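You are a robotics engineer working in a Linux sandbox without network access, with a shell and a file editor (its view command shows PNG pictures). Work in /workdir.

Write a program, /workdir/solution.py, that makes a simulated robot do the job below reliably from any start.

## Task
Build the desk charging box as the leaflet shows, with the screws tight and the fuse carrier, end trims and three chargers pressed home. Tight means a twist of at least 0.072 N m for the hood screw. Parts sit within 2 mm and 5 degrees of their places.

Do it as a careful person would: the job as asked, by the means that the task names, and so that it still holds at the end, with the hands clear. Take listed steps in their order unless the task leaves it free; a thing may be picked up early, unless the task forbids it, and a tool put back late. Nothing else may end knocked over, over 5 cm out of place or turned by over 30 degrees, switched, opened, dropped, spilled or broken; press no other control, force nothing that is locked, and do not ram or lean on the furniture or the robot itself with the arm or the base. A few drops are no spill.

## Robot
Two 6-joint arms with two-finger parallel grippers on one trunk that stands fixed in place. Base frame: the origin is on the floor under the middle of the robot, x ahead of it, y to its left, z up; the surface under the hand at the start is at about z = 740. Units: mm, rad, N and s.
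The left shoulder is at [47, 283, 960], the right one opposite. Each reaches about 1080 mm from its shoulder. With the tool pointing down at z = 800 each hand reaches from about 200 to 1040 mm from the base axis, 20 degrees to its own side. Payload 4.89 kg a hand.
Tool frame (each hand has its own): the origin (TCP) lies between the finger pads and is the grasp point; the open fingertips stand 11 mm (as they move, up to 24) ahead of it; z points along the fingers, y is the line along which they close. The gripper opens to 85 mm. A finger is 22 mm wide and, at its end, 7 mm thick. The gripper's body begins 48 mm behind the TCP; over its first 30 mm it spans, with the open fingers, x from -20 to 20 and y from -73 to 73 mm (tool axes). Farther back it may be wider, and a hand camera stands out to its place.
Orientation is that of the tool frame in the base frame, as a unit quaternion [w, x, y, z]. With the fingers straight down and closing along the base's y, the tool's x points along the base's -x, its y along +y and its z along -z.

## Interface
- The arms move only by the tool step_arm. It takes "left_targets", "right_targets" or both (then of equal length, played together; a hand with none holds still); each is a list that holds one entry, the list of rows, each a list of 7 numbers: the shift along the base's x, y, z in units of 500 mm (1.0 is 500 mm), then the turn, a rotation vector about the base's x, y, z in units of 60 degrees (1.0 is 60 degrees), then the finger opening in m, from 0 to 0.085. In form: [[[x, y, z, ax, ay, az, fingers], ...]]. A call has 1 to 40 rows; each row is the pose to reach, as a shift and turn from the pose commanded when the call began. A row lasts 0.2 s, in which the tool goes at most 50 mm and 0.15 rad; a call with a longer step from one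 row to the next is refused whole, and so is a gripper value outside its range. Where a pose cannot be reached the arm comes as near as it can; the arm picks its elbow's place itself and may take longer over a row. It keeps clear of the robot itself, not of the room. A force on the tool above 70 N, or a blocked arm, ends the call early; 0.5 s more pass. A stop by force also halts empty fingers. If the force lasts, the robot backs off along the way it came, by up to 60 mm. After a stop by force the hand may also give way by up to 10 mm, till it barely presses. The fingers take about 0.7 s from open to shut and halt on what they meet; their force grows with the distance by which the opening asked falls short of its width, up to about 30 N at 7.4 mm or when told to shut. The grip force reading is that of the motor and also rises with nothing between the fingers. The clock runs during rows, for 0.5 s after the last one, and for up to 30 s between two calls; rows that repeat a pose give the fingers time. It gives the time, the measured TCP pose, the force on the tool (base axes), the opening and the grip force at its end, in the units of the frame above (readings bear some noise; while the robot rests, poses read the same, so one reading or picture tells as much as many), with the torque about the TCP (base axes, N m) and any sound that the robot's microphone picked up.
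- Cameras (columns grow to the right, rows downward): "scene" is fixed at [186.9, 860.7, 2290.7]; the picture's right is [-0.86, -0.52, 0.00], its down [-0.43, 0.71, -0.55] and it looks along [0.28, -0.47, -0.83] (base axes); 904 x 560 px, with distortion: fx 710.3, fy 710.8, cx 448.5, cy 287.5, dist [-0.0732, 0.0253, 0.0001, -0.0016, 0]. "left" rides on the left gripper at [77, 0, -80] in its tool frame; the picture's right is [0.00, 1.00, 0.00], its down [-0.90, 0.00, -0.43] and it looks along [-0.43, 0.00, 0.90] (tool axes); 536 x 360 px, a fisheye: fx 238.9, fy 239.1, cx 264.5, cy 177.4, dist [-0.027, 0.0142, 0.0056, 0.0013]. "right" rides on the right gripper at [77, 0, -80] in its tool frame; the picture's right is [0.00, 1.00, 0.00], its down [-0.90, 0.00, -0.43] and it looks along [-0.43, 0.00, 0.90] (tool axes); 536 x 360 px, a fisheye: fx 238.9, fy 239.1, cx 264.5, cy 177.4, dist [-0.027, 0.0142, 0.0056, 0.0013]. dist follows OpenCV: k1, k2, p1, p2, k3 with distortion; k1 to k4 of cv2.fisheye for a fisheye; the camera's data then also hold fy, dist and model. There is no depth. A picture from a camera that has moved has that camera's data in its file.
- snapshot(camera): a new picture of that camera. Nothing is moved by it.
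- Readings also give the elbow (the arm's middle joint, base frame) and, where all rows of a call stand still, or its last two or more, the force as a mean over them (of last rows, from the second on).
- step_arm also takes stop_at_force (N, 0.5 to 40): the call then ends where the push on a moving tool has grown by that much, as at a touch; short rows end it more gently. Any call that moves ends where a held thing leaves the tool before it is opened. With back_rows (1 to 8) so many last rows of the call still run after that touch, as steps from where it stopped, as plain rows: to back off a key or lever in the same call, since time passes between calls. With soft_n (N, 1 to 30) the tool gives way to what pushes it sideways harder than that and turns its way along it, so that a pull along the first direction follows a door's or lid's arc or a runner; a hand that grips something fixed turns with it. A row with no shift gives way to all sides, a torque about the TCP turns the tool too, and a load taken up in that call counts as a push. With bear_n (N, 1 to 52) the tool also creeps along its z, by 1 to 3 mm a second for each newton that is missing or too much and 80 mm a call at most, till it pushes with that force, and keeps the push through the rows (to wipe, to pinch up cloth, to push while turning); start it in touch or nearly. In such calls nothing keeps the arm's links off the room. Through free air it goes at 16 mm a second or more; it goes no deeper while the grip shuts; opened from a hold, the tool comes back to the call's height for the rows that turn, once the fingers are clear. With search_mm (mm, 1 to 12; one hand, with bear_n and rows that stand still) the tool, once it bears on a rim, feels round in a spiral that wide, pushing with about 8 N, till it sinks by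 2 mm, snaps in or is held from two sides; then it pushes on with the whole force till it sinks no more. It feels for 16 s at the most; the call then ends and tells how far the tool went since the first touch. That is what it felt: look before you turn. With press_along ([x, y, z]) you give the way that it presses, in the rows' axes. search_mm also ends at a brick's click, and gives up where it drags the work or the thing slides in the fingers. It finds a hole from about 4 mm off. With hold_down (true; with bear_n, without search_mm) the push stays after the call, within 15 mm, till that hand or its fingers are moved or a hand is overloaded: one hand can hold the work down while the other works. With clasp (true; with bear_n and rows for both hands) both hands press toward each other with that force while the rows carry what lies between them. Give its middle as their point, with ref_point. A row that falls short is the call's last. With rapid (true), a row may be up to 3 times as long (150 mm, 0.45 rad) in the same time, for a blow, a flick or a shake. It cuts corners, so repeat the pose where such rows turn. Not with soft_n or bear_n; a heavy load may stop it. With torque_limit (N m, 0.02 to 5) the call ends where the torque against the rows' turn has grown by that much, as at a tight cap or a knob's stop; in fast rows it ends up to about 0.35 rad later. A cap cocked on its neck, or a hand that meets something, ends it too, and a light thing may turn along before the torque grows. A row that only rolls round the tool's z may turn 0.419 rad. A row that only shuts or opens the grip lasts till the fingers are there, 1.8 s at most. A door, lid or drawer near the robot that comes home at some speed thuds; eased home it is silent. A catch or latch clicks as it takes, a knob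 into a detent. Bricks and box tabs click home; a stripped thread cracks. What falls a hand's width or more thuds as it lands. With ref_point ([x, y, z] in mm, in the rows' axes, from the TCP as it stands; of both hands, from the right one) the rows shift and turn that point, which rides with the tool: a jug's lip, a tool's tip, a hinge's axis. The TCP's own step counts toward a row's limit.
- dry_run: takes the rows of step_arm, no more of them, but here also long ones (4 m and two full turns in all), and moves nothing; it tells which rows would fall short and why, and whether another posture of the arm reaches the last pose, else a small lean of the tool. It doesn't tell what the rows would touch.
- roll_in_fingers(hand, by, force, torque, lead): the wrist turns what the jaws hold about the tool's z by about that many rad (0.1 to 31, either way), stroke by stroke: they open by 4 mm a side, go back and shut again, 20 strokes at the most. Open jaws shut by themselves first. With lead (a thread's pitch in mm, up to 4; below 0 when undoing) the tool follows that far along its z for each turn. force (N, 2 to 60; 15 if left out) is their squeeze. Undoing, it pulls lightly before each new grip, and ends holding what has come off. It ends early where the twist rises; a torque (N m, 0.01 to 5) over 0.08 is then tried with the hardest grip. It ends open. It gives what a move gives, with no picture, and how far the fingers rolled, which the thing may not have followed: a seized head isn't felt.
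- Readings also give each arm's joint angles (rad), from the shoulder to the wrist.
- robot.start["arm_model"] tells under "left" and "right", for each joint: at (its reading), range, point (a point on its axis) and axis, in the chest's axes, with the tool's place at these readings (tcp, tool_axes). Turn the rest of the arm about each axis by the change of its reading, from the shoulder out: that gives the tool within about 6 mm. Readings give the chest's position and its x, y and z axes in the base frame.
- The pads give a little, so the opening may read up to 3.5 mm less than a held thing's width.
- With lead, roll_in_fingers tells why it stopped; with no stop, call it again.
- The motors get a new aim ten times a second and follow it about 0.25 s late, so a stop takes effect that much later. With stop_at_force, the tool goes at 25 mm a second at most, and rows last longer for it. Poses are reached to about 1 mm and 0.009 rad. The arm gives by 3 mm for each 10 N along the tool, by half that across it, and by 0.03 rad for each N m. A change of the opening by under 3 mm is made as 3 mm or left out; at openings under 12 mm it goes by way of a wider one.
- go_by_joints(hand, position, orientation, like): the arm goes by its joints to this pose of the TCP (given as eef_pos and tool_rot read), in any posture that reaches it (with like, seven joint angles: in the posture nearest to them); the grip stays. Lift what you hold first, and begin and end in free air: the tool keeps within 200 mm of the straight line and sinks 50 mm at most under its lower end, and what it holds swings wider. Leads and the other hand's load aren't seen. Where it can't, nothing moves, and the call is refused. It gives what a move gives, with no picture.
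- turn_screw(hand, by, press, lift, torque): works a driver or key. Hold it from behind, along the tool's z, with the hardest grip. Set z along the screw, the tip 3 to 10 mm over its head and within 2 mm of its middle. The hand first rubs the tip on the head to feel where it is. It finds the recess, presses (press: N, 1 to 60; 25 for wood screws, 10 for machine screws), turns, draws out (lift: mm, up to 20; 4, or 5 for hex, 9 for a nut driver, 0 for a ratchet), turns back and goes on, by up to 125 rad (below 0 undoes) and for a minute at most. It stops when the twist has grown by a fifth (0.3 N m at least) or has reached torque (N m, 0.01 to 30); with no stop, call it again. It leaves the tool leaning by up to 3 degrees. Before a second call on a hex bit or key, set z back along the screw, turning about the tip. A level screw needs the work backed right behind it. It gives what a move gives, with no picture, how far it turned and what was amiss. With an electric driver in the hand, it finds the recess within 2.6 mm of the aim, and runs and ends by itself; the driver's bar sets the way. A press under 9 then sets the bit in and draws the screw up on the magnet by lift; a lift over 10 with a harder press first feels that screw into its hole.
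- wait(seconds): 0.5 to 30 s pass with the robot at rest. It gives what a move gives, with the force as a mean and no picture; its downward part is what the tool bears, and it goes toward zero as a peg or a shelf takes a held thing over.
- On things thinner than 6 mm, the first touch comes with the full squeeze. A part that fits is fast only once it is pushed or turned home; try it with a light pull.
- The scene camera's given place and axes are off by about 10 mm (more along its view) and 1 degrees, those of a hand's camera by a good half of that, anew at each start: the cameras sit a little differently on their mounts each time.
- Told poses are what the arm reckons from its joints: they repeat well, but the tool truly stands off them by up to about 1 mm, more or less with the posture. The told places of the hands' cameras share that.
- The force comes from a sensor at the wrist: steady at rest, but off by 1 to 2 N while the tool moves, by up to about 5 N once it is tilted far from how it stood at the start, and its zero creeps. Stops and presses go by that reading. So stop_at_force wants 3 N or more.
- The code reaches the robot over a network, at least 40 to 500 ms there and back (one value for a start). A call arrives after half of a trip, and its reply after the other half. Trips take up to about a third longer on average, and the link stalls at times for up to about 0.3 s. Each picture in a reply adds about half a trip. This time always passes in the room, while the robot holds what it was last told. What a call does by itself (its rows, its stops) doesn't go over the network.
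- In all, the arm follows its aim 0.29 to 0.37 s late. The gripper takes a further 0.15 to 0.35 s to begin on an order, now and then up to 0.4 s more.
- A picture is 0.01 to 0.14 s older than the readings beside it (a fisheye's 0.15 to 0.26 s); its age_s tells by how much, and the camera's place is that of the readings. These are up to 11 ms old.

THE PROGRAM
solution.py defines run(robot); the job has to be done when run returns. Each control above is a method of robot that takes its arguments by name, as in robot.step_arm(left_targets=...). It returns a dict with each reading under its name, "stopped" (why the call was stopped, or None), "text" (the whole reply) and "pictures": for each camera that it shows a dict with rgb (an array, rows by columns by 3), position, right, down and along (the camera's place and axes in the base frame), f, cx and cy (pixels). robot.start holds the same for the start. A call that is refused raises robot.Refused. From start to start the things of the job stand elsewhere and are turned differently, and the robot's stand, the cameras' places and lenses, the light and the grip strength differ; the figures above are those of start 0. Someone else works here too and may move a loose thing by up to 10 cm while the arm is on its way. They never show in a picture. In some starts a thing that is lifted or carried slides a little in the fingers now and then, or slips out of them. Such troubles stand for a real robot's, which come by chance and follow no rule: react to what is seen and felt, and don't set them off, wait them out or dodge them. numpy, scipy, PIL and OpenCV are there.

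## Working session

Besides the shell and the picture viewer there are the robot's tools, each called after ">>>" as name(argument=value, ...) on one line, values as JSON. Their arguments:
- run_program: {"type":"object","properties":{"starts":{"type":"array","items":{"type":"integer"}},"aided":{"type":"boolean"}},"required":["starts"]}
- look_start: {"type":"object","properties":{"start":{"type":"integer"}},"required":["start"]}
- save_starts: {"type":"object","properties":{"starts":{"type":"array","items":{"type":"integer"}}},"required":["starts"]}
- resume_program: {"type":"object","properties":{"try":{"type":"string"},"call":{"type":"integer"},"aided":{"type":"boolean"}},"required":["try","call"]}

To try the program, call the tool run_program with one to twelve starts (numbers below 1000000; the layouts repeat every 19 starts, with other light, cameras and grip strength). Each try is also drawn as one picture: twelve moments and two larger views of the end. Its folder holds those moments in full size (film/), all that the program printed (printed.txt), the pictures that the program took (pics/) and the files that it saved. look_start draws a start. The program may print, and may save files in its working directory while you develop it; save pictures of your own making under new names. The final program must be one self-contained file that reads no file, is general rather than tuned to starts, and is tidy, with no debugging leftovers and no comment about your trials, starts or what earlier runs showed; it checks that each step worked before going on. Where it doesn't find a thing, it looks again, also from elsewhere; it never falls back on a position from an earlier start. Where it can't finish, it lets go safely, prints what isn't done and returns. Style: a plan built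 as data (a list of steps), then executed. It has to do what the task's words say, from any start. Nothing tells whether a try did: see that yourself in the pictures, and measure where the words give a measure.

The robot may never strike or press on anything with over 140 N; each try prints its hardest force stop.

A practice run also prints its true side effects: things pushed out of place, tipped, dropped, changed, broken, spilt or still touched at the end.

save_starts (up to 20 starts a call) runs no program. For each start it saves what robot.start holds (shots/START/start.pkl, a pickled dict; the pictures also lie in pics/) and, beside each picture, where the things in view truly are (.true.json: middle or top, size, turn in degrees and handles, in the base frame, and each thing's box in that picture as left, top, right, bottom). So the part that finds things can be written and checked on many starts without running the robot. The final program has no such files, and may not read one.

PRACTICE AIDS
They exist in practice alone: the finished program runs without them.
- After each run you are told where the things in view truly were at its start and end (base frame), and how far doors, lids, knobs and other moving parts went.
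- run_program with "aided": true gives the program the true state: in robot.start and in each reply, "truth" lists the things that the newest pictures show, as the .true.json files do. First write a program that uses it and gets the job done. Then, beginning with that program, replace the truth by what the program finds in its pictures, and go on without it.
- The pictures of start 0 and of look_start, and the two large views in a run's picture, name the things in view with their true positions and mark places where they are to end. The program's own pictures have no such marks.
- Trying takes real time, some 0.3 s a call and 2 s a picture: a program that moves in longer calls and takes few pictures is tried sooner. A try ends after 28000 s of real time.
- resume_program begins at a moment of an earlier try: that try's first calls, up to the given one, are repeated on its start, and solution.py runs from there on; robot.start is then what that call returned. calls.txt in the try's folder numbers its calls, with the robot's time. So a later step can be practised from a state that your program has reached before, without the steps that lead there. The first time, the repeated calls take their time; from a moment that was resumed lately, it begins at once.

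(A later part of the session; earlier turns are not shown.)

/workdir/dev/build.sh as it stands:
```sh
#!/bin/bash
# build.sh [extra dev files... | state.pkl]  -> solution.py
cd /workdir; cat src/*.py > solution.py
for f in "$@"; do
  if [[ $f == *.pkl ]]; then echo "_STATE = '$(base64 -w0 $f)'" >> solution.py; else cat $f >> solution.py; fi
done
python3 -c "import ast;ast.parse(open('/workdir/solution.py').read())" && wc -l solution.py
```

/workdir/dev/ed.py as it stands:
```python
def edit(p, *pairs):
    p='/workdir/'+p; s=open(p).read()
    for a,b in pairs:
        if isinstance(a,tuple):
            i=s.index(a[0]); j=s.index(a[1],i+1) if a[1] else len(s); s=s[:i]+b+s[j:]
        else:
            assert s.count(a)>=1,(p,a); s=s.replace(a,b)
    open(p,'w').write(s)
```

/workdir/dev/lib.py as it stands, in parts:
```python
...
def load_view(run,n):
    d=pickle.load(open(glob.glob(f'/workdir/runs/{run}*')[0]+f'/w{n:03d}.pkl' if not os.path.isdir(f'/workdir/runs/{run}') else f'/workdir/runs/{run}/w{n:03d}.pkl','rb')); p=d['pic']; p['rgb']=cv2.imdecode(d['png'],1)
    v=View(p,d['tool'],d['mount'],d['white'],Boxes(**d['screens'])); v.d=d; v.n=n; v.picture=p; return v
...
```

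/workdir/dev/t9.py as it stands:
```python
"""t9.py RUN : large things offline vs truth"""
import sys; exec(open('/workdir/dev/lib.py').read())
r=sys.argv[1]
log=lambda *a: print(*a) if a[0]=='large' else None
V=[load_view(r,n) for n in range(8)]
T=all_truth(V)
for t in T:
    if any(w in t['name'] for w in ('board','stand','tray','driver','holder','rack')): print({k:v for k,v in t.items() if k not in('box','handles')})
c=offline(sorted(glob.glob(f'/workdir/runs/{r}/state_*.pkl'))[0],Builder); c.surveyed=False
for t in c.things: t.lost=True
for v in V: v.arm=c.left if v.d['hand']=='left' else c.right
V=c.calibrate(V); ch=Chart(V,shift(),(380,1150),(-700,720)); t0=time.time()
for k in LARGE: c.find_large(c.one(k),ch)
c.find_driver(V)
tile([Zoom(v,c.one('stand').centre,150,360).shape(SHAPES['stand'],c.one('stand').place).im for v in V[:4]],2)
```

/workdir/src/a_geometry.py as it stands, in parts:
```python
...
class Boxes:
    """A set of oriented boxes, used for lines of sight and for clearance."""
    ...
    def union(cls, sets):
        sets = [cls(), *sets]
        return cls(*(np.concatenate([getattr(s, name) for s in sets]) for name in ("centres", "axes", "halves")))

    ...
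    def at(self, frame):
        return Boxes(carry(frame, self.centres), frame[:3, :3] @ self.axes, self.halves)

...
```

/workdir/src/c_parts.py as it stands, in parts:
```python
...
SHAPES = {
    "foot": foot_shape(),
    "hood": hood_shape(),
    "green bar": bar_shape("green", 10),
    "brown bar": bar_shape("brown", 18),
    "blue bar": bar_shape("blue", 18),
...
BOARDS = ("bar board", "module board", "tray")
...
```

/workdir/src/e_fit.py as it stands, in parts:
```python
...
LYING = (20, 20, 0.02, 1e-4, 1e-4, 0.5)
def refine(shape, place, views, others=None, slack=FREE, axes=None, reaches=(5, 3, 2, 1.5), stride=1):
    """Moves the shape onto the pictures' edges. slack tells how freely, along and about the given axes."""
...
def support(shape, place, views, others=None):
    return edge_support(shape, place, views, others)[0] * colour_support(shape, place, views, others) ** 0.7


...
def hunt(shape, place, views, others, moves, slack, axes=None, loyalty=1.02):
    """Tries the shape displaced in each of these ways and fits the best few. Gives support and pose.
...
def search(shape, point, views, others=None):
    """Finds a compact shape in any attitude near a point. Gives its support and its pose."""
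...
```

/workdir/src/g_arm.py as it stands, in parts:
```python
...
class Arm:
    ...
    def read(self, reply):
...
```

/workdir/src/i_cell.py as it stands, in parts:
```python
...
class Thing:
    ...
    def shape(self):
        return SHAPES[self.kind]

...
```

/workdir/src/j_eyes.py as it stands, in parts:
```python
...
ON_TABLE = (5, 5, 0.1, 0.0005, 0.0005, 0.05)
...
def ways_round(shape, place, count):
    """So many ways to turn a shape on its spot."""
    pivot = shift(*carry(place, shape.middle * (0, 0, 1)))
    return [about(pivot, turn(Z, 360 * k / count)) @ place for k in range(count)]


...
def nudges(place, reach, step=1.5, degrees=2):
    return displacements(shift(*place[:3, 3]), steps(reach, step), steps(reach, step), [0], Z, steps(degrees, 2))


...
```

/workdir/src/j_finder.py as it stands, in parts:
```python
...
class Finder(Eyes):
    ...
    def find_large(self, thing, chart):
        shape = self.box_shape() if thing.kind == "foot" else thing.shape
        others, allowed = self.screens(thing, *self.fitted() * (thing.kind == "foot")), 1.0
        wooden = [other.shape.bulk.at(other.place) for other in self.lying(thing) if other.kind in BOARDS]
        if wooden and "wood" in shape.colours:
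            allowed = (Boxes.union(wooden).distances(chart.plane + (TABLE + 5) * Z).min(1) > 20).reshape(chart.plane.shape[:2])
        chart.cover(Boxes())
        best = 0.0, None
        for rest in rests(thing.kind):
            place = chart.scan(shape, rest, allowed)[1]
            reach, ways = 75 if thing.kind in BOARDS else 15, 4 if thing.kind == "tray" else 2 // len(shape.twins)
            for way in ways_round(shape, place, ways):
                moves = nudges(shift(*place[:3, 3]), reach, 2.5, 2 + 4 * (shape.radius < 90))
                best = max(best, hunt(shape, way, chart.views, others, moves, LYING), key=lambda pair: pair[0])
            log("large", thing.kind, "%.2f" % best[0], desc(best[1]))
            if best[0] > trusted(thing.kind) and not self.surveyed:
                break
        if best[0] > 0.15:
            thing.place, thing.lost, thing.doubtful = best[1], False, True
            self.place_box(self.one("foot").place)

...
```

```bash
cd /workdir; sed -n 1,373p src/e_fit.py
```

```text
# ---------------------------------------------------------------- fitting shapes to pictures

# Ranges of log(red / green), log(green / blue) and brightness, with the table's grey as the unit.
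COLOURS = {
    "black": ((-0.09, 0.22), (-0.11, 0.35), (0.0, 0.55)),
    "hole": ((-2.0, 2.0), (-2.0, 2.0), (0.0, 0.55)),
    "blue": ((-1.5, -0.12), (-1.2, -0.30), (0.25, 2.5)),
    "green": ((-1.5, -0.10), (0.35, 1.2), (0.3, 2.5)),
    "brown": ((0.30, 0.60), (0.12, 0.60), (0.3, 1.05)),
    "orange": ((0.52, 1.6), (0.36, 2.0), (0.3, 2.5)),
    "red": ((0.55, 2.0), (-0.15, 0.2), (0.3, 2.5)),
    "grey": ((-0.03, 0.14), (-0.06, 0.19), (0.45, 1.25)),
    "white": ((-0.02, 0.11), (-0.02, 0.15), (0.65, 3.0)),
    "steel": ((-0.05, 0.35), (-0.06, 0.2), (0.35, 2.0)),
    "brass": ((0.12, 0.6), (0.55, 2.5), (0.15, 2.5)),
    "copper": ((-0.5, 0.7), (-0.7, 0.9), (0.25, 2.5)),
    "wood": ((0.12, 0.25), (0.22, 0.45), (0.4, 1.5)),
}


def likeness(colours, name):
    """From 0 to 1, how well each colour fits the named one."""
    logs = np.log(colours + 0.04)
    features = logs[..., 0] - logs[..., 1], logs[..., 1] - logs[..., 2], colours.max(-1)
    excess = sum((np.maximum(0, np.maximum(low - value, value - high)) / soft) ** 2
                 for value, (low, high), soft in zip(features, COLOURS[name], (0.06, 0.07, 0.13)))
    return np.exp(-excess)


class View:
    """One picture of a hand camera, with where it was taken from and what of the robot stood in it."""

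    def __init__(self, picture, tool, mount, white, screens):
        self.lens = Lens(picture)
        self.tool = tool
        self.camera = tool @ mount
        self.eye = self.camera[:3, 3]
        self.into = inverse(self.camera)
        self.image = picture["rgb"].astype(np.float32)
        self.white = np.asarray(white, np.float32)
        self.screens = screens

    def project(self, points):
        return self.lens.project(carry(self.into, points))

    def rays(self, pixels):
        return self.lens.rays(pixels) @ self.camera[:3, :3].T

    def sees(self, points, others=None):
        seen = self.lens.covers(self.project(points))
        for boxes in (self.screens, others):
            if boxes is not None:
                seen[seen] = ~boxes.hide(self.eye, points[seen])
        return seen

    def colours(self, points):
        """Colours at these points, scaled so that the table reads (1, 1, 1)."""
        return sample(self.image, self.project(points)) / self.white


class Edges:
    """The edge points of a placed shape that one view shows, in the shape's frame."""

    def __init__(self, shape, place, view, others=None, stride=1):
        eye = carry(inverse(place), view.eye)
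        points, alongs, outs, radii, marks = (
            values[::stride] for values in (shape.points, shape.alongs, shape.outs, shape.radii, shape.marks))
        lifted = points + 0.25 * outs
        seen = marks > 0
        if radii.any():
            core = points - outs * (radii * np.sqrt(2))[:, None]
            sideways = unit(np.cross(alongs, core - eye))
            facing = (sideways * outs).sum(1)
            points = core + sideways * (np.sign(facing) * radii)[:, None]
            seen &= (radii == 0) | (abs(facing) > 0.7)
        seen[seen] = view.sees(carry(place, lifted[seen]), others)
        seen[seen] = ~shape.boxes.hide(eye, lifted[seen])
        self.view, self.points = view, points[seen]
        relative = view.into @ place
        self.pixels, self.normals, length = view.lens.line(carry(relative, self.points), alongs[seen] @ relative[:3, :3].T)
        self.weight = np.minimum(1, length * shape.spacing * stride / 2) * marks[seen]

    def match(self, reach):
        """Finds the picture's edges nearby: their offsets in pixels and how clear they are."""
        offsets, values, slope = profiles(self.view.image, self.pixels, self.normals, reach)
        self.places, heights = peaks(offsets, np.linalg.norm(slope, axis=2))
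        contrast = heights / (1.2 + 0.012 * values[:, 1:-1].mean(2))
        self.quality = contrast ** 2 / (contrast ** 2 + 4)
        return self


def matched_edges(shape, place, views, others, reach, stride=1):
    every = [Edges(shape, place, view, others, stride) for view in views]
    return [edges.match(reach) for edges in every if len(edges.points) > 2]


FREE = (20, 20, 20, 0.5, 0.5, 0.5)
LYING = (20, 20, 0.02, 1e-4, 1e-4, 0.5)


def refine(shape, place, views, others=None, slack=FREE, axes=None, reaches=(5, 3, 2, 1.5), stride=1):
    """Moves the shape onto the pictures' edges. slack tells how freely, along and about the given axes."""
    first = place
    axes = np.eye(3) if axes is None else axes[:3, :3]
    stiffness = np.diag(1 / np.square(slack)) * 2
    for reach in reaches:
        data = matched_edges(shape, place, views, others, reach, stride)
        if not data:
            break
        for spread in (0.6 * reach, 0.4 * reach, 0.3 * reach):
            pivot = pose(axes, carry(place, shape.middle))
            drift = inverse(pivot) @ place @ inverse(first) @ pivot
            system, target = stiffness.copy(), -stiffness @ np.r_[drift[:3, 3], rotation_vector(drift)]
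            for edges in data:
                view, normals, weight = edges.view, edges.normals, edges.weight
                points = carry(place, edges.points)
                seen = carry(view.into, points)
                misses = edges.places - ((view.lens.project(seen) - edges.pixels) * normals).sum(1)[:, None]
                trust = edges.quality / (1 + (misses / spread) ** 2) ** 2
                best = (np.arange(len(trust)), trust.argmax(1))
                pull = view.lens.slope(seen, normals) @ view.into[:3, :3] @ axes
                rows = np.c_[pull, np.cross((points - pivot[:3, 3]) @ axes, pull)]
                system += rows.T @ (rows * (weight * trust[best])[:, None])
                target += rows.T @ (weight * trust[best] * misses[best])
            place = pivot @ twist(np.linalg.solve(system, target)) @ inverse(pivot) @ place
    return place


def edge_support(shape, place, views, others=None):
    """The share of the shape's visible edges that the pictures show, and how much edge was in sight."""
    found = total = 0.0
    for edges in matched_edges(shape, place, views, others, 2):
        found += edges.weight @ (edges.quality * np.exp(-(edges.places / 1.2) ** 2)).max(1)
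        total += edges.weight.sum()
    return found / (total + 5), total


def facing_skin(shape, place, view, others=None):
    eye = carry(inverse(place), view.eye)
    lifted = shape.skin + 0.25 * shape.normals
    seen = (unit(eye - shape.skin) * shape.normals).sum(1) > 0.2
    seen[seen] = view.sees(carry(place, lifted[seen]), others)
    seen[seen] = ~shape.boxes.hide(eye, lifted[seen])
    return np.flatnonzero(seen)


def colour_support(shape, place, views, others=None):
    """How well the pictures show the shape's colours on its faces; small patches count for more than their size."""
    sums, counts = np.zeros((2, len(shape.colours)))
    for view in views:
        seen = facing_skin(shape, place, view, others)
        colours = view.colours(carry(place, shape.skin[seen]))
        for index, name in enumerate(shape.colours):
            chosen = shape.tints[seen] == index
            sums[index] += likeness(colours[chosen], name).sum()
            counts[index] += chosen.sum()
    weights = np.sqrt(counts)
    return weights @ (sums / np.maximum(counts, 1)) / (weights.sum() + 0.2)


def support(shape, place, views, others=None):
    return edge_support(shape, place, views, others)[0] * colour_support(shape, place, views, others) ** 0.7


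def sphere_points(count):
    height = (np.arange(count) + 0.5) / count
    angle = np.arange(count) * np.pi * (3 - np.sqrt(5))
    return np.stack([np.sqrt(1 - height ** 2) * np.cos(angle), np.sqrt(1 - height ** 2) * np.sin(angle), height], 1)


CUBE_TURNS = Rotation.create_group("O").as_matrix()


class Patch:
    """The piece of a picture round a point, with its edges sorted by direction."""

    def __init__(self, view, point, radius, colours):
        self.view = view
        scale = view.lens.focal[0] / np.linalg.norm(point - view.eye)
        middle, half = view.project(point), 1.25 * (radius + 14) * scale + 4
        self.corner = np.clip(np.round(middle - half), 0, view.lens.size - 8).astype(int)
        far = np.clip(np.round(middle + half), self.corner + 8, view.lens.size).astype(int)
        image = cv2.GaussianBlur(view.image[self.corner[1]:far[1], self.corner[0]:far[0]], (0, 0), 0.8)
        self.likeness = [likeness(image / view.white, name) for name in colours]
        down, right = np.gradient(image, axis=(0, 1))
        xx, xy, yy = (cv2.GaussianBlur((a * b).sum(2), (0, 0), 1.0) for a, b in ((right, right), (right, down), (down, down)))
        self.angle = np.arctan2(2 * xy, xx - yy) / 2
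        contrast = np.hypot(2 * xy, xx - yy) / (1.5 + 0.015 * image.mean(2)) ** 2
        self.strength = contrast / (contrast + 4) * (np.hypot(2 * xy, xx - yy) / (xx + yy + 1e-6)) ** 4
        self.blur = max(1.0, 1.3 * scale)

    def planes(self, point, radius, colour):
        """For edge pixels on or beside the colour: the normal of the plane through eye and edge, and a weight."""
        beside = cv2.dilate(cv2.blur(self.likeness[colour], (3, 3)), np.ones((5, 5)))
        row, column = np.nonzero(self.strength * beside > 0.15)
        pixels, angle = np.c_[column, row] + self.corner, self.angle[row, column]
        rays = self.view.rays(pixels)
        normals = unit(np.cross(rays, self.view.rays(pixels + np.c_[-np.sin(angle), np.cos(angle)])))
        depth = np.linalg.norm(point - self.view.eye)
        aside = np.linalg.norm(np.cross(rays, point - self.view.eye), axis=1)
        weights = (self.strength * beside)[row, column] * np.exp(-(aside / (radius + 3)) ** 6)
        return normals, weights * self.view.sees(self.view.eye + depth * rays)

    def edge_maps(self):
        bins = np.arange(8) * np.pi / 8
        maps = [self.strength * np.maximum(np.cos(2 * (self.angle - b)), 0) ** 3 for b in bins]
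        size = 2 * int(self.blur / 1.5) + 1
        return np.stack([cv2.GaussianBlur(cv2.dilate(m.astype(np.float32), np.ones((size, size))), (0, 0), self.blur / 1.5)
                         for m in maps])

    def look_up(self, maps, layers, pixels):
        spot = np.clip(np.round(pixels - self.corner).astype(int), 0, np.array(maps.shape[:0:-1]) - 1)
        return maps[layers, spot[..., 1], spot[..., 0]]


def displacements(pivot, xs, ys, zs, axis=Z, angles=(0,)):
    """Every shift along the pivot's axes combined with every turn about one of them."""
    moves = np.repeat([turn(axis, angle) for angle in angles], len(xs) * len(ys) * len(zs), axis=0)
    moves[:, :3, 3] = np.tile(grid(xs, ys, zs).reshape(-1, 3), (len(angles), 1))
    return pivot @ moves @ inverse(pivot)


def steps(reach, step):
    return np.arange(-int(reach / step), int(reach / step) + 1) * step


def hunt(shape, place, views, others, moves, slack, axes=None, loyalty=1.02):
    """Tries the shape displaced in each of these ways and fits the best few. Gives support and pose.

    A displaced fit wins only if its support is greater by the factor loyalty.
    """
    lines, length, tints, area = np.zeros(len(moves)), 5.0, np.zeros(len(moves)), 1.0
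    for view in views:
        edges, skin = Edges(shape, place, view, others, 2), facing_skin(shape, place, view, others)
        if len(edges.points) < 5 or not len(skin):
            continue
        chosen = slice(None, None, len(edges.points) // 300 + 1)
        skin = skin[np.random.default_rng(0).permutation(len(skin))[:300]]
        points = carry(place, np.r_[edges.points[chosen], shape.skin[skin]])
        nearest = points[np.argsort(np.linalg.norm(points - view.eye, axis=1))[len(points) // 4]]
        piece = Patch(view, nearest, 2 * shape.radius + np.ptp(moves[:, :3, :3] @ nearest + moves[:, :3, 3], axis=0).max(),
                      shape.colours)
        into = (view.into @ moves).astype(np.float32)
        pixels = view.lens.project(points.astype(np.float32) @ into[:, :3, :3].transpose(0, 2, 1) + into[:, None, :3, 3])
        layers = np.round(np.arctan2(*edges.normals[chosen].T[::-1]) * 8 / np.pi).astype(int) % 8
        weights = np.bincount(shape.tints[skin])[shape.tints[skin]] ** -0.5
        lines += piece.look_up(piece.edge_maps(), layers, pixels[:, :len(layers)]) @ edges.weight[chosen]
        tints += piece.look_up(np.stack(piece.likeness), shape.tints[skin], pixels[:, len(layers):]) @ weights
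        length, area = length + edges.weight[chosen].sum(), area + weights.sum()
    trials = []
    for index in np.argsort(-lines * tints)[:40]:
        if len(trials) < 3 and all(max(gap(moves[index] @ place, other)) > 3 for other in trials):
            trials.append(moves[index] @ place)
    trials = [refine(shape, trial, views, others, slack, axes, (3, 2, 1.5)) for trial in [place, *trials]]
    scores = [support(shape, trial, views, others) for trial in trials]
    best = int(np.argmax(np.array(scores) * np.r_[loyalty, np.ones(len(scores) - 1)]))
    return scores[best], trials[best]


def dark_spot(place, radius, views, others, reach=3.5):
    """The middle of a round hole near the origin of a pose, in its xy plane; None if it does not show."""
    offsets = steps(reach + radius + 2, 0.2)
    plane = grid(offsets, offsets, [0])[:, :, 0]
    distance = np.linalg.norm(grid(*[steps(radius + 2, 0.2)] * 2), axis=2)
    disc, ring = (mask.astype(np.float32) for mask in (distance < radius, (distance > radius) & (distance < radius + 2)))
    contrast, count = 0.0, 1e-6
    for view in views:
        points = carry(place, plane.reshape(-1, 3))
        seen = view.sees(points + 0.3 * place[:3, 2], others).reshape(plane.shape[:2]).astype(np.float32)
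        light = view.colours(points).mean(1).reshape(seen.shape)
        if seen.mean() > 0.5:
            dark = np.maximum(1 - light / np.median(light[seen > 0]), 0) * seen
            inner, outer = (cv2.matchTemplate(dark, mask, cv2.TM_CCORR) / (cv2.matchTemplate(seen, mask, cv2.TM_CCORR) + 60)
                            for mask in (disc, ring))
            contrast, count = contrast + inner - outer, count + 1
    if np.max(contrast) / count < 0.3:
        return None
    best = np.array(np.unravel_index(contrast.argmax(), contrast.shape))
    return carry(place, (*(best - (len(contrast) - 1) / 2) * 0.2, 0))


def box_frames(normals, weights, count):
    """The likeliest sets of three square directions for edges that lie in the given planes."""
    normals, weights = normals[weights > 0.05], weights[weights > 0.05]
    stride = len(weights) // 1500 + 1
    normals, weights = normals[::stride].astype(np.float32), weights[::stride].astype(np.float32)

    def votes(directions):
        return np.exp(-(directions.astype(np.float32) @ normals.T / 0.06) ** 2)

    def polish(frame):
        for _ in range(6):
            along = normals @ frame
            axis = abs(along).argmin(1)
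            miss = along[np.arange(len(axis)), axis]
            rows, trust = np.cross(frame.T[axis], normals), weights * np.exp(-(miss / 0.08) ** 2)
            step = np.linalg.solve(rows.T @ (rows * trust[:, None]) + 0.3 * np.eye(3), -rows.T @ (trust * miss))
            frame = Rotation.from_rotvec(step).as_matrix() @ frame
        return frame, votes(frame.T).max(0) @ weights

    directions = sphere_points(2500)
    tally = votes(directions) @ weights
    firsts = [Z]
    while len(firsts) < 7:
        firsts.append(directions[tally.argmax()])
        tally[abs(directions @ firsts[-1]) > np.cos(0.2)] = 0
    found = []
    for first in firsts:
        u = unit(np.cross(first, (0.6, 0.7, 0.1)))
        angles = np.radians(np.arange(0, 180, 2))[:, None]
        circle = np.cos(angles) * u + np.sin(angles) * np.cross(first, u)
        seen = votes(circle)
        tally = np.maximum(np.maximum(seen[:45], seen[45:]), votes(first[None])) @ weights
        for _ in range(2):
            best = tally.argmax()
            frame = np.column_stack([circle[best], circle[best + 45], first])
            found.append((frame, np.inf) if first is Z else polish(frame))
            tally[np.arange(best - 6, best + 7) % 45] = 0
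    frames = []
    for frame, _ in sorted(found, key=lambda item: -item[1]):
        if all(abs(frame.T @ other).max(1).min() < np.cos(0.1) for other in frames):
            frames.append(frame)
    return frames[:count]


def search(shape, point, views, others=None):
    """Finds a compact shape in any attitude near a point. Gives its support and its pose."""
    views = [view for view in views if view.lens.covers(view.project(point), 10)]
    patches = [Patch(view, point, shape.radius + 7, shape.colours) for view in views]
    if not patches:
        return 0.0, shift(*point)
    main = np.bincount(shape.tints).argmax()
    normals, weights = map(np.concatenate, zip(*[p.planes(point, shape.radius, main) for p in patches]))
    offsets = grid(steps(21, 3), steps(21, 3), steps(12, 3)).reshape(-1, 3)
    offsets = offsets[np.linalg.norm(offsets * (1, 1, 1.6), axis=1) < 21.5]
    prepared = [(p, p.edge_maps(), np.stack(p.likeness), p.view.project(point + offsets) - p.view.project(point))
                for p in patches]
    turns = []
    for cube in CUBE_TURNS:
        if not any(np.allclose(cube @ twin[:3, :3], other) for twin in shape.twins for other in turns):
            turns.append(cube)
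    trials = []
    for frame, cube in itertools.product(box_frames(normals, weights, 6), turns):
        place = pose(frame @ cube, point) @ shift(*-shape.middle)
        lines, length, tints, area = 0.0, 5.0, 0.0, 1.0
        for p, edge_maps, colour_maps, moves in prepared:
            edges = Edges(shape, place, p.view, others, 3)
            layers = np.round(np.arctan2(*edges.normals.T[::-1]) * 8 / np.pi).astype(int) % 8
            lines = lines + p.look_up(edge_maps, layers, edges.pixels + moves[:, None]) @ edges.weight
            skin = facing_skin(shape, place, p.view, others)[::3]
            pixels = p.view.project(carry(place, shape.skin[skin]))
            tints = tints + p.look_up(colour_maps, shape.tints[skin], pixels + moves[:, None]).sum(1)
            length, area = length + edges.weight.sum(), area + len(skin)
        score = lines / length * tints / area
        trials.append((score.max(), moved(place, offsets[score.argmax()])))
    trials.sort(key=lambda trial: -trial[0])
    places = [refine(shape, place, views, others, reaches=(5, 3), stride=2) for _, place in trials[:8]]
    best = max(places, key=lambda place: support(shape, place, views, others))
    return best_attitude(shape, refine(shape, best, views, others, reaches=(3, 2)), turns, views, others)


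def best_attitude(shape, place, turns, views, others):
    """Tries the shape the other ways round in the same spot, and keeps the way that fits best; upright wins a tie."""
    def merit(way):
        return support(shape, way, views, others) * (1.04 if tilt(way) < 80 else 1)

    ways = [place @ pose(cube, shape.middle - cube @ shape.middle) for cube in turns]
    ways = [refine(shape, way, views, others, reaches=(4,), stride=2) for way in ways]
    ways = sorted(ways, key=merit)[-3:]
    best = max((refine(shape, way, views, others, reaches=(3, 2, 1.5)) for way in [place, *ways]), key=merit)
    return support(shape, best, views, others), best
```

View /workdir/pics/a.png

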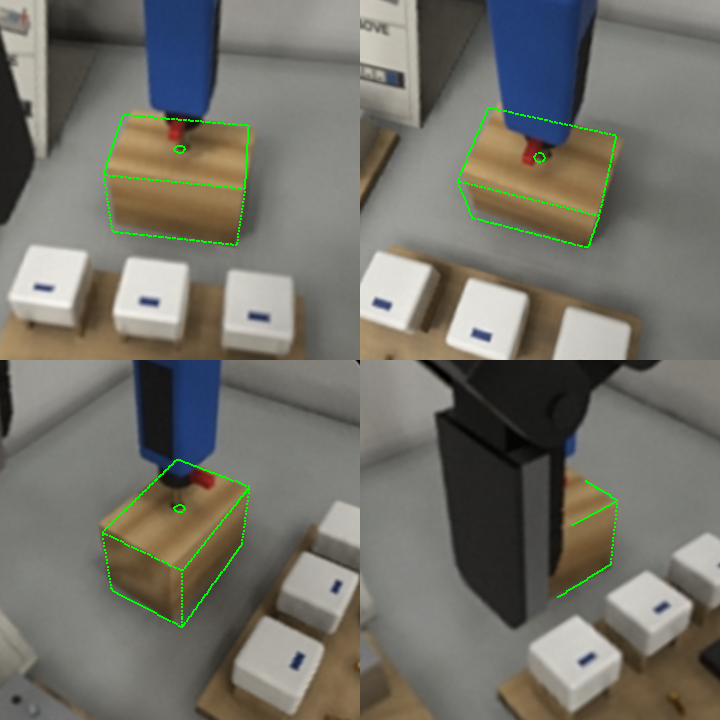

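```bash
cd /workdir; python3 - <<'E'
exec(open('/workdir/dev/ed.py').read())
edit('src/j_finder.py',("""                best = max(best, hunt(shape, way, chart.views, others, moves, LYING), key=lambda pair: pair[0])
            log(""","""                best = max(best, hunt(shape, way, chart.views, others, moves, LYING), key=lambda pair: pair[0])
            if best[0] > 0:
                moves = nudges(best[1], 7.5, 1.5, 2 + 10 * (shape.radius < 90))
                best = hunt(shape, best[1], chart.views, others, moves, LYING)
            log("""))
E
python3 dev/t9.py 034_start58; python3 dev/t9.py 034_start63 | tail -5
```

```text
large foot 0.69 p [598.9 -14.1 740. ] yaw -92.5 tilt 0.0
large hood 0.72 p [832.  -15.4 752. ] yaw -90.2 tilt 0.0
large green bar 0.66 p [696.5 -15.2 762. ] yaw 90.0 tilt 0.0
large brown bar 0.61 p [732.6 -15.2 762. ] yaw 89.9 tilt 0.0
large blue bar 0.56 p [768.5 -15.3 762. ] yaw 89.9 tilt 0.0
large bar board 0.63 p [777.8 -14.9 740. ] yaw -0.2 tilt 0.0
large module board 0.50 p [692.5 327.  740. ] yaw 1.0 tilt 0.0
large tray 0.40 p [ 663.4 -359.9  740. ] yaw 0.1 tilt 0.0
large stand 0.71 p [ 848.2 -362.8  740. ] yaw 175.4 tilt 0.0
large blue bar 0.61 p [768.9 -15.2 762. ] yaw 89.8 tilt 0.0
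large bar board 0.70 p [778.7 -14.8 740. ] yaw 0.0 tilt 0.0
large module board 0.53 p [699.6 329.3 740. ] yaw -0.1 tilt 0.0
large tray 0.42 p [ 663.7 -359.5  740. ] yaw 0.1 tilt 0.0
large stand 0.71 p [ 868.4 -338.3  740. ] yaw 165.8 tilt 0.0
```

```bash
cd /workdir; cat src/m_fitter.py src/p_plan.py
```

```text
# ---------------------------------------------------------------- putting parts in their places

SEATED = 1.3    # a part whose top is felt less than this above where it belongs is home


class Fitter(Hands):
    """Sets parts on the foot and presses them home."""

    def seated(self, step):
        """The part that sits in this step's seat, or None."""
        return next((thing for thing in self.fitted() if thing.kind == step.kind and np.allclose(thing.seat[:2, 3], step.seat[:2])), None)

    def choose(self, kind):
        """The loose part of this kind that is best taken next: one in a hand, one that lies on the box, or the freest."""
        def order(thing):
            if self.holder(thing):
                return -2000.0
            bulk = thing.shape.bulk.at(thing.place)
            if bulk.clearance(self.box_shape().bulk.at(self.one("foot").place)) < 10:
                return -1000.0
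            askew = min(tilt(thing.place), 20)
            return askew + min([pick.cost for pick in self.picks(thing)], default=100) + 30 * self.troubles * self.rng.random()

        loose = [thing for thing in self.all(kind) if thing.seat is None]
        return min(loose, key=order) if len(loose) > 1 else loose[0]

    def seat_place(self, seat, mate, views, carried):
        """Where a seat is, going by the whole box and then by the part that takes the new one."""
        self.see_box(views, carried)
        if mate is None:
            return self.one("foot").place @ seat
        others = Boxes.union([self.screens(mate), carried])
        place = refine(mate.shape, mate.place, views, others, (1, 1, 0.1, 0.001, 0.001, 0.01), reaches=(2, 1.5))
        log("  mate", rel(mate.place, place))
        return place @ inverse(mate.seat) @ seat

    def look_past(self, arm):
        """A picture from the hand that holds a thing, and what that thing hides in it."""
        view = self.picture(arm)
        self.check_hold(arm, view)
        return [view], arm.held.shape.boxes.at(view.tool @ inverse(arm.grip)).grown(0.5)

    def second_opinion(self, arm):
        """Has the other hand look at how the held part sits in the fingers, and at the box under it."""
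        thing, other = arm.held, self.other(arm)
        thing.place = arm.tool @ inverse(arm.grip)
        ends = [carry(thing.place, thing.shape.middle + side * 0.8 * thing.shape.high[0] * X) for side in SIDES]
        end, views = min(ends, key=lambda point: np.linalg.norm(point - other.base)), []
        with contextlib.suppress(NoWay):
            for _ in range(2):
                views.append(self.look(end, 190, [view.eye for view in views], other, alone=False))
        if views:
            before = self.one("foot").place
            self.measure_box(views, thing.shape.boxes.at(thing.place))
            bias = before @ inverse(self.one("foot").place)
            moves = displacements(arm.tool, steps(12, 1.5), [0], steps(9, 1.5), Y, steps(6, 2))
            score, place = hunt(thing.shape, inverse(bias) @ thing.place, views, self.screens(), moves, IN_FINGERS, arm.tool)
            self.place_box(before)
            log("  second opinion %.2f" % score, rel(thing.place, bias @ place))
            if score > trusted(thing.kind):
                arm.grip = inverse(bias @ place) @ arm.tool
        self.go(other, self.home(other), alone=False)

    def aim(self, arm, seat, mate, height):
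        """Brings the held part to this height over its seat. Gives the tool's pose for the seat."""
        for attempt in range(4):
            target = self.seat_place(seat, mate, *self.look_past(arm))
            if self.present_hold(arm, target) is None and not self.roomy(arm, target):
                raise Trouble(f"the {arm.held.kind} has slid too far in the fingers")
            over = moved(target @ arm.grip, height * Z)
            distance = gap(arm.tool, over)[0]
            if distance > 8:
                arm.slide(moved(over, arm.above(over) * Z), pace=15)
            arm.settle(over)
            if attempt and distance < 1.5:
                break
        return target @ arm.grip

    def roomy(self, arm, target):
        tool = target @ arm.grip
        return arm.solve(tool) is not None and hand_boxes(arm.width + 3).at(tool).clearance(self.obstacles()) > -0.5

    def jiggle(self, arm, radius, force=5):
        """Under a light push, moves the held thing round in small circles so that it can drop into its seat."""
        ring = [radius * min(1, a / 3) * np.array([np.cos(a), np.sin(a), 0]) for a in np.linspace(0, 4 * np.pi, 17)]
        arm.bear(force, [moved(arm.tool, offset) for offset in ring] + [arm.tool] * 2)

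    def lower(self, arm, goal, entered):
        """Lowers the held part until it rests, and jiggles it if it has not surely entered. Gives its height over the seat."""
        arm.feel(moved(goal, -4 * Z))
        log("  touch", (arm.tool - goal)[:3, 3].round(1))
        arm.bear(8)
        log("  bear", (arm.tool - goal)[:3, 3].round(1), arm.force)
        for radius in (1.0, 2.0):
            if arm.above(goal) > entered:
                self.jiggle(arm, radius)
                log("  jiggled", (arm.tool - goal)[:3, 3].round(1), arm.force)
        return arm.above(goal)

    def fit(self, step):
        """Takes a part and sets it in its seat; a push fit is pushed in as far as the grip allows."""
        foot, thing, seat = self.one("foot"), self.choose(step.kind), shift(*step.seat)
        self.locate(foot)
        mate = min((t for t in self.fitted() if t.kind == step.mate), key=lambda t: abs(t.seat[0, 3] - seat[0, 3]), default=None)
        ways = [(grasp, foot.place @ seat @ twin) for grasp in grasps_of(thing.kind) if grasp.slant < 31
                for twin in thing.shape.twins]
        before = foot.place
        hold = self.fetch(thing, self.holds(thing, ways))
        arm, turned = hold.arm, inverse(before) @ hold.target
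        hover = max(step.depth + 22, self.box_shape().high[2] + 10 - seat[2, 3])
        self.go(arm, moved(foot.place @ turned @ arm.grip, hover * Z))
        proud = step.depth - 2 if step.push_fit else 0.0
        for attempt in range(3):
            goal = self.aim(arm, turned, mate, step.depth + 3)
            height = self.lower(arm, goal, max(1.5, proud - 3.5))
            if height < max(proud, 5 if attempt == 2 else 1.5):
                break
            arm.slide(moved(goal, hover * Z), pace=10)
            if attempt == 2:
                if thing.kind == "trim":
                    arm.grip = TRIM_OVER @ arm.grip
                raise Trouble(f"the {thing.kind} does not go into its seat")
            self.second_opinion(arm)
        for force in (16, 24) if step.push_fit else ():
            arm.bear(force)
            log("  bear", force, (arm.tool - goal)[:3, 3].round(1), arm.force)
        felt_right = abs(arm.above(goal)) < SEATED
        self.let_go(arm, hold.play)
        if not any(self.sits(thing, seat, proud, felt_right) for _ in range(2)):
            raise Trouble(f"the {thing.kind} does not sit in its seat")
        thing.seat, thing.doubtful = seat, False
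        self.place_box(foot.place)

    def sits(self, thing, seat, proud, felt_right):
        """Looks whether a part that was let go sits in its seat, or at most this much above it."""
        foot, shape = self.one("foot"), thing.shape
        thing.place = foot.place @ seat
        views = self.close_views(thing)
        self.measure_box(views, shape.boxes.at(thing.place))
        meant, others = foot.place @ seat, self.screens(thing)
        moves = displacements(meant, steps(3, 1.5), steps(3, 1.5), np.arange(0, proud + 8, 1.5),
                              Y, np.degrees(steps(3, 1.5) / shape.radius))
        score, thing.place = hunt(shape, meant, views, others, moves, (2, 2, 3, 0.02, 0.03, 0.03), meant)
        off = carry(inverse(meant) @ thing.place, shape.boxes.corners()) - shape.boxes.corners()
        astray = abs(off[..., :2]).max() > 3 or off[..., 2].max() > proud + 3
        log("SEAT", thing.kind, "%.2f at seat %.2f" % (score, support(shape, meant, views, others)), rel(meant, thing.place))
        if thing.kind == "socket":
            turned = best_way_round(shape, thing.place, views, others, ON_TABLE, 4)[1]
            log("  way round", rel(thing.place, turned))
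            if gap(turned, thing.place)[1] > 45:
                thing.place = turned
                return False
        if astray and score > (1.8 if felt_right else 1.25) * support(shape, meant, views, others):
            return False
        return score > 0.7 * trusted(thing.kind)

    def push_down(self, thing, step, along):
        """Presses on a spot of a part's top with the shut fingers. Gives how far it then stands above where it belongs."""
        foot, top = self.one("foot"), thing.seat @ shift(along, 0, thing.shape.high[2])
        ways = [Grasp(turn(Z, yaw) @ shift(z=finger_reach(0)) @ DOWN, 0.0, 0.0) for yaw in range(0, 360, 90)]
        target, obstacles = moved(foot.place @ top, 2 * Z), self.obstacles(thing)
        holds = cheapest(self.hold_with(arm, way, target, obstacles) for arm in self.arms for way in ways)
        if not holds:
            raise Trouble(f"no hand gets at the {thing.kind} to press it")
        hold = min(holds, key=lambda hold: hold.cost + sum(gap(hold.arm.tool, target @ hold.grasp.tool)) / 400)
        arm, arm.asked = hold.arm, 0.0
        self.go(arm, moved(foot.place @ top @ hold.grasp.tool, (step.depth + 15) * Z))
        self.see_box([self.picture(arm)])
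        tool = foot.place @ top @ hold.grasp.tool
        arm.slide(moved(tool, (step.depth + 2) * Z), pace=10)
        touched = arm.feel(moved(tool, -4 * Z), pace=2)
        log("  press touch", (arm.tool - tool)[:3, 3].round(1))
        for attempt, force in enumerate((33, 42) if step.push_fit else (12,)):
            if touched and arm.above(tool) < SEATED and (attempt or not step.push_fit):
                break
            arm.bear(force, [arm.tool] * 15)
            log("  pressed", (arm.tool - tool)[:3, 3].round(1), arm.force)
            arm.slide(moved(tool, max(5, arm.above(tool) + 4) * Z), pace=5)
            touched = arm.feel(moved(tool, -4 * Z), pace=1.5)
        height = arm.above(tool)
        log("PRESSED", thing.kind, touched, "%.1f" % height)
        self.back_out(arm, 40)
        return height

    def press(self, step):
        """Presses a part home, a bar at both ends, and feels whether it is."""
        thing = self.seated(step)
        self.free_hands()
        self.locate(self.one("foot"))
        spots = (0,) if step.push_fit else (-105, 105)
        heights = [self.push_down(thing, step, along) for along in spots]
        thing.fast = max(heights) < SEATED and min(heights) > -3
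        if not thing.fast:
            rise = heights[-1] - heights[0]
            thing.place = thing.place @ shift(np.clip(rise, -4, 4), 0, np.mean(heights)) @ turn(Y, -np.degrees(rise / 210))
            thing.seat, thing.doubtful = None, True
            raise Trouble(f"the {thing.kind} does not go home")


# ---------------------------------------------------------------- the plan

@dataclass(frozen=True)
class Step:
    action: str
    kind: str = ""
    seat: tuple = None      # the part's place in the foot's frame
    depth: float = 0.0      # how far the part goes in on its way to the seat
    mate: str = ""          # the part that takes it, if that is not the foot
    push_fit: bool = False

    def __str__(self):
        return f"{self.action.replace('_', ' ')} {self.kind}".strip()


def pushed_home(kind, seat, depth, mate):
    return [Step(action, kind, seat, depth, mate, True) for action in ("fit", "press")]


SCREW_SEATS = [(x, 15 * side, HOOD_TOP - SCREW_HOME) for x in POSTS for side in SIDES]
PLAN = [
    Step("survey"),
    *[Step(action, colour + " bar", (34, lane, FLOOR), 7) for colour, lane in LANES.items() for action in ("fit", "press")],
    Step("fit", "fuse block", (FUSE_BAY, 0, FLOOR), 7),
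    *pushed_home("fuse carrier", (FUSE_BAY, 0, 21.7), 12.3, "fuse block"),
    *[Step("fit", kind, (x, 0, FLOOR), 20) for kind, x in zip(("switch", "socket", "socket", "socket", "usb"), BAYS)],
    Step("fit", "hood", (9.3, 0, FLOOR), 45),
    *[Step("start", "screw", seat) for seat in SCREW_SEATS],
    *[Step("tighten", "screw", seat) for seat in SCREW_SEATS],
    Step("stow_driver"),
    *[step for x in POSTS for step in pushed_home("trim", (x, 0, HOOD_TOP), 7, "hood")],
    *[step for x in BAYS[1:4] for step in pushed_home("charger", (x, 0, 29), 20, "socket")],
]
TRIES = 10


class Builder(Screwer):
    """Works through the plan, always at the first step that is not done."""

    def is_done(self, step):
        if step.action == "survey":
            return self.surveyed
        if step.action == "stow_driver":
            return self.driver_stowed()
        thing = self.seated(step)
        return thing is not None and (thing.fast or step.action in ("fit", "start"))

    def recover(self):
        """Gets the hands out of the work, and finds what has gone astray."""
        reply = self.robot.wait(seconds=0.5)
        for arm in self.arms:
            arm.read(reply)
            with contextlib.suppress(Trouble):
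                arm.check_fingers()
            low = Boxes.union([hand_boxes(arm.opening), arm.load()]).at(arm.tool).bottom()
            if low < CLEAR_HEIGHT + 10:
                self.lift(arm, CLEAR_HEIGHT + 20 - low)
        for thing in self.lying() + [thing for thing in self.things if thing.lost] if self.surveyed else ():
            if thing.lost or (thing.doubtful and thing.kind in PARTS and thing.seat is None and thing.shape.radius < 50):
                self.locate(thing)

    def build(self, plan):
        """Gives the steps that could not be done."""
        failures, shaken = collections.Counter(), False
        while left := [step for step in plan if not self.is_done(step)]:
            step = left[0]
            self.troubles = failures[step]
            if self.troubles == TRIES:
                break
            try:
                log("STEP", step, step.seat, self.troubles)
                if shaken:
                    self.recover()
                shaken = False
                getattr(self, step.action)(step)
                log_done(self, step)
            except (Trouble, ValueError, self.robot.Refused) as trouble:
                log(_tb.format_exc()) if isinstance(trouble, ValueError) else None
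                print(f"{step}: {trouble}")
                log("TROUBLE", step, trouble)
                failures[step], shaken = failures[step] + 1, True
        return left

    def finish(self):
        """Lets go of whatever is still held and takes the hands out of the way."""
        last = [functools.partial(action, arm) for action in (self.put_down, self.park) for arm in self.arms]
        for action in (self.free_hands, self.free_hands, *last):
            with contextlib.suppress(Trouble, ValueError, self.robot.Refused):
                action()


def run(robot):
    builder = Builder(robot)
    left = builder.build(PLAN)
    builder.finish()
    print("Not done: " + ", ".join(map(str, left)) if left else "The charging box is built.")
```

```bash
cd /workdir; cat dev/hooks.py dev/full.py; grep -a -B4 "SEAT socket" runs/034_start68/log.txt | cut -c1-170
```

```text
# ======== dev hooks
import time as _time, pickle as _pickle, traceback as _tb, os as _os
np.set_printoptions(suppress=True, linewidth=200, precision=2)
_T0 = _time.time(); _N = [0, 0]; _LOG = open('log.txt', 'w'); _TRUTH = {}
def log(*a):
    print('[%d %.0fs]' % (_N[0], _time.time() - _T0), *a, file=_LOG, flush=True)
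def desc(T): return '%s y%.1f t%.1f' % (T[:3, 3].round(1), heading(T), tilt(T))
def rel(A, B):
    r = inverse(A) @ B; return '%s %s' % (r[:3, 3].round(2), np.degrees(rotation_vector(r)).round(1))
class _Spy:
    def __init__(s, r): s._r = r; s.start = r.start; s.Refused = r.Refused; s.seen = list(r.start.get('truth') or []); s.truth = []
    def __getattr__(s, k):
        f = getattr(s._r, k)
        def g(**kw):
            o = f(**kw); _N[0] += 1; s.last = o
            if o.get('truth'): s.truth = o['truth']; s.seen = o['truth'] + [t for t in getattr(s, 'seen', []) if all(t['name'] != u['name'] or np.linalg.norm(np.subtract(t['centre'], u['centre'])) > 8 for u in o['truth'])]
            if k == 'snapshot': return o
            h = kw.get('hand') or ('left' if 'left_targets' in kw else 'right' if 'right_targets' in kw else None)
            opt = {a: b for a, b in kw.items() if not a.endswith('_targets')}
            n = len(kw[h + '_targets'][0]) if k == 'step_arm' else ''
            extra = [l for l in o['text'].split('\n') if l and not l.startswith(('left_', 'right_', 'chest', 'time', 'truth')) and 'joints allow' not in l]
            hs = [h] if h else ['left', 'right']
            log('   ', k, n, opt or '', *['%s %s F%s M%s w%s g%s' % (h[0], o[h + '_eef_pos'], o[h + '_wrist_force'], o[h + '_wrist_torque'], o[h + '_gripper_width'], o[h + '_grasp_force']) for h in hs if h + '_eef_pos' in o], 't', o.get('time'), ('STOP ' + str(o['stopped'])) if o['stopped'] else '', ' | '.join(extra)[:600])
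            return o
        return g
_picture = Cell.picture
def _pic(self, arm):
    v = _picture(self, arm); v.n = _N[1]; _N[1] += 1
    p = dict(v.picture); p['rgb'] = None
    _pickle.dump(dict(pic=p, png=cv2.imencode('.png', v.picture['rgb'])[1], tool=v.tool, mount=arm.mount, white=arm.white, hand=arm.name, screens=vars(v.screens), opening=arm.opening,
        things=[(t.kind, t.place) for t in self.lying()], held=[(a.held.kind, a.tool @ inverse(a.grip)) for a in self.arms if a.held is not None], truth=getattr(self.robot, 'truth', None), call=_N[0]), open('w%03d.pkl' % v.n, 'wb'))
    log('    picture', v.n, arm.name)
    return v
Cell.picture = _pic
_STATE = None
def snap(c, **extra):
    idx = lambda t: None if t is None else c.things.index(t)
    d = dict(things=[{k: v for k, v in vars(t).items() if k != 'views'} for t in c.things], room=vars(c.room),
        arms=[dict(mount=a.mount, white=a.white, asked=a.asked, held=idx(a.held), grip=a.grip, width=a.width) for a in c.arms],
        start={k: c.robot.start[k] for k in ('arm_model', 'chest position')}, extra=extra, call=_N[0],
        more={k: v for k, v in vars(c).items() if k not in ('robot', 'left', 'right', 'arms', 'things', 'room') and k in ('table','driver_home','surveyed')})
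    _pickle.dump(d, open('state_%04d.pkl' % _N[0], 'wb')); log('snap', _N[0], extra)
def restore(robot, cls):
    import base64
    d = _pickle.loads(base64.b64decode(_STATE)); robot.start = {**d['start'], **robot.start}; _N[0] = d['call']
    c = cls(robot); c.room = Boxes(**d['room']); c.things = [Thing(**t) for t in d['things']]; vars(c).update(d.get('more', {}))
    for a, s in zip(c.arms, d['arms']):
        vars(a).update(s); a.held = None if s['held'] is None else c.things[s['held']]
    c.extra = d['extra']
    return c

_NAME={'charging box foot':'foot','green busbar':'green bar','brown busbar':'brown bar','blue busbar':'blue bar','fuse block':'fuse block','switch module':'switch','socket module':'socket','usb module':'usb','window hood':'hood','fuse carrier':'fuse carrier','hood screw':'screw','end trim':'trim','cube charger':'charger'}
def versus(c, t):
    """how a thing's believed pose differs from the nearest truth seen"""
    T = [u for u in c.robot.seen if _NAME.get(u['name']) == t.kind]
    if not T: return 'no truth'
    u = min(T, key=lambda u: np.linalg.norm(u['centre'] - t.centre)); k = 360 // len(t.shape.twins)
    return 'd%s yaw %.0f tilt %.0f/%.0f' % ((t.centre - u['centre']).round(1), (heading(t.place) - u['yaw'] + k / 2) % k - k / 2, tilt(t.place), u['tilt'])


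def log_done(c, step):
    if step.action == 'survey':
        for t in c.things:
            if t.kind in _NAME.values(): log('VS', t.kind, versus(c, t))
    elif step.kind: log('DONE', step, versus(c, c.seated(step)))
    snap(c)
def run(robot):
    robot = _Spy(robot); c = restore(robot, Builder) if _STATE else Builder(robot)
    try:
        left = c.build(PLAN); c.finish(); print('LEFT %d' % len(left) if left else 'BUILT'); log('END', len(left))
    except Exception:
        log(_tb.format_exc()); print(_tb.format_exc()[-300:])
    snap(c)
[375 1246s]     picture 103 right
[376 1249s]     step_arm 18  r [554.4, -78.0, 849.7] F[0.9, 0.1, 2.2] M[-0.01, 0.01, 0.02] w85.1 g0.0 t 843.8  
[377 1250s]     picture 104 right
[377 1251s]   box 0.60 [ 0.07 -0.17 -0.11] [ 0.  -0.  -0.1]
[377 1251s] SEAT socket 0.73 at seat 0.65 [-0.56  0.26 -0.21] [ 0.1  0.3 -0.1]
--
[404 1306s]     step_arm 20  l [536.6, -24.0, 847.6] F[-0.5, -1.8, 0.6] M[0.22, -0.17, -0.09] w85.1 g0.0 t 903.4  
[405 1307s]     step_arm 5  l [534.5, -22.9, 843.3] F[-0.6, -1.7, 0.7] M[0.2, -0.17, -0.09] w85.1 g0.0 t 905.2  
[406 1308s]     picture 110 left
[406 1309s]   box 0.63 [-0.38 -0.03  0.16] [-0. -0. -0.]
[406 1310s] SEAT socket 0.78 at seat 0.77 [ 0.21  0.33 -0.03] [ 0.2 -0.2  0. ]
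--
[445 1401s]     step_arm 20  r [496.4, 27.1, 848.0] F[-1.7, -1.0, 0.3] M[0.11, -0.23, 0.03] w85.1 g0.0 t 979.8  
[446 1402s]     step_arm 2  r [496.7, 24.9, 849.8] F[-1.5, -1.2, 0.6] M[0.13, -0.19, 0.05] w85.1 g0.1 t 981.0  
[447 1403s]     picture 120 right
[447 1404s]   box 0.65 [ 0.35  0.18 -0.16] [-0.   0.  -0.1]
[447 1404s] SEAT socket 0.48 at seat 0.29 [ 0.76 -0.79 -0.47] [-0.5  0.2  0.1]
```

```bash
cd /workdir; cat > dev/t10.py <<'E'
"""t10.py RUN : socket way-round test for all SEAT socket lines"""
import sys,re; exec(open('/workdir/dev/lib.py').read())
for r in sys.argv[1:]:
    L=open(f'/workdir/runs/{r}/log.txt',errors='ignore').read().split('\n'); pics=[]
    for l in L:
        m=re.search(r'picture (\d+)',l)
        if m: pics.append(int(m.group(1)))
        if 'SEAT socket' in l:
            V=[load_view(r,n) for n in pics[-2:]]; th=V[-1].d['things']
            foot=[p for k,p in th if k=='foot'][0]; S=[p for k,p in th if k=='socket']
            cen=np.mean([v.eye+v.camera[:3,2]*(v.eye[2]-780)/-v.camera[2,2] for v in V],0)
            p=min(S,key=lambda p:np.linalg.norm(p[:2,3]-cen[:2]))
            oth=Boxes.union([SHAPES[k].boxes.at(q) for k,q in th if q is not p and k not in BOARDS])
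            sh=SHAPES['socket']; p=refine(sh,p,V,oth,(2,2,3,.02,.03,.03))
            ways=[refine(sh,w,V,oth,ON_TABLE) for w in ways_round(sh,p,4)]
            print(r,pics[-2:],' '.join('%.2f'%support(sh,w,V,oth) for w in ways),'|',l[l.index('SEAT'):][:32])
E
python3 dev/t10.py 034_start68 034_start69 034_start70 034_start59 034_start62 034_start66 034_start57 034_start60 034_start64
```

```text
034_start68 [103, 104] 0.73 0.46 0.44 0.47 | SEAT socket 0.73 at seat 0.65 [-
034_start68 [109, 110] 0.78 0.52 0.47 0.51 | SEAT socket 0.78 at seat 0.77 [ 
034_start68 [119, 120] 0.48 0.50 0.78 0.50 | SEAT socket 0.48 at seat 0.29 [ 
034_start69 [103, 104] 0.75 0.46 0.43 0.45 | SEAT socket 0.75 at seat 0.62 [ 
034_start69 [109, 110] 0.79 0.50 0.48 0.49 | SEAT socket 0.79 at seat 0.72 [-
034_start69 [115, 116] 0.75 0.47 0.45 0.46 | SEAT socket 0.75 at seat 0.39 [-
034_start70 [103, 104] 0.70 0.42 0.38 0.42 | SEAT socket 0.70 at seat 0.62 [-
034_start70 [109, 110] 0.72 0.42 0.42 0.42 | SEAT socket 0.72 at seat 0.69 [-
034_start70 [115, 116] 0.71 0.41 0.41 0.41 | SEAT socket 0.71 at seat 0.57 [-
034_start59 [103, 104] 0.73 0.46 0.45 0.46 | SEAT socket 0.73 at seat 0.63 [-
034_start59 [109, 110] 0.74 0.48 0.46 0.48 | SEAT socket 0.74 at seat 0.70 [-
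034_start59 [119, 120] 0.75 0.48 0.46 0.48 | SEAT socket 0.75 at seat 0.64 [ 
034_start62 [99, 100] 0.75 0.46 0.46 0.45 | SEAT socket 0.75 at seat 0.72 [-
034_start62 [116, 117] 0.79 0.48 0.49 0.48 | SEAT socket 0.78 at seat 0.55 [ 
034_start62 [122, 123] 0.77 0.43 0.43 0.44 | SEAT socket 0.77 at seat 0.72 [-
034_start66 [145, 146] 0.78 0.49 0.46 0.50 | SEAT socket 0.78 at seat 0.74 [-
034_start66 [151, 152] 0.70 0.42 0.40 0.42 | SEAT socket 0.70 at seat 0.69 [ 
034_start66 [157, 158] 0.73 0.44 0.41 0.43 | SEAT socket 0.73 at seat 0.49 [-
034_start57 [112, 113] 0.68 0.42 0.39 0.41 | SEAT socket 0.68 at seat 0.58 [0
034_start57 [118, 119] 0.69 0.42 0.40 0.43 | SEAT socket 0.69 at seat 0.64 [0
034_start57 [128, 129] 0.78 0.49 0.46 0.49 | SEAT socket 0.79 at seat 0.64 [ 
034_start60 [105, 106] 0.69 0.39 0.39 0.40 | SEAT socket 0.69 at seat 0.67 [-
034_start60 [111, 112] 0.67 0.41 0.41 0.42 | SEAT socket 0.67 at seat 0.66 [ 
034_start60 [117, 118] 0.70 0.43 0.44 0.44 | SEAT socket 0.70 at seat 0.55 [-
034_start64 [103, 104] 0.77 0.48 0.44 0.47 | SEAT socket 0.77 at seat 0.66 [-
034_start64 [109, 110] 0.76 0.47 0.46 0.47 | SEAT socket 0.77 at seat 0.73 [-
034_start64 [115, 116] 0.77 0.50 0.47 0.50 | SEAT socket 0.77 at seat 0.76 [ 
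```

```bash
cd /workdir; dev/build.sh dev/hooks.py dev/full.py
```

```text
2880 solution.py
```

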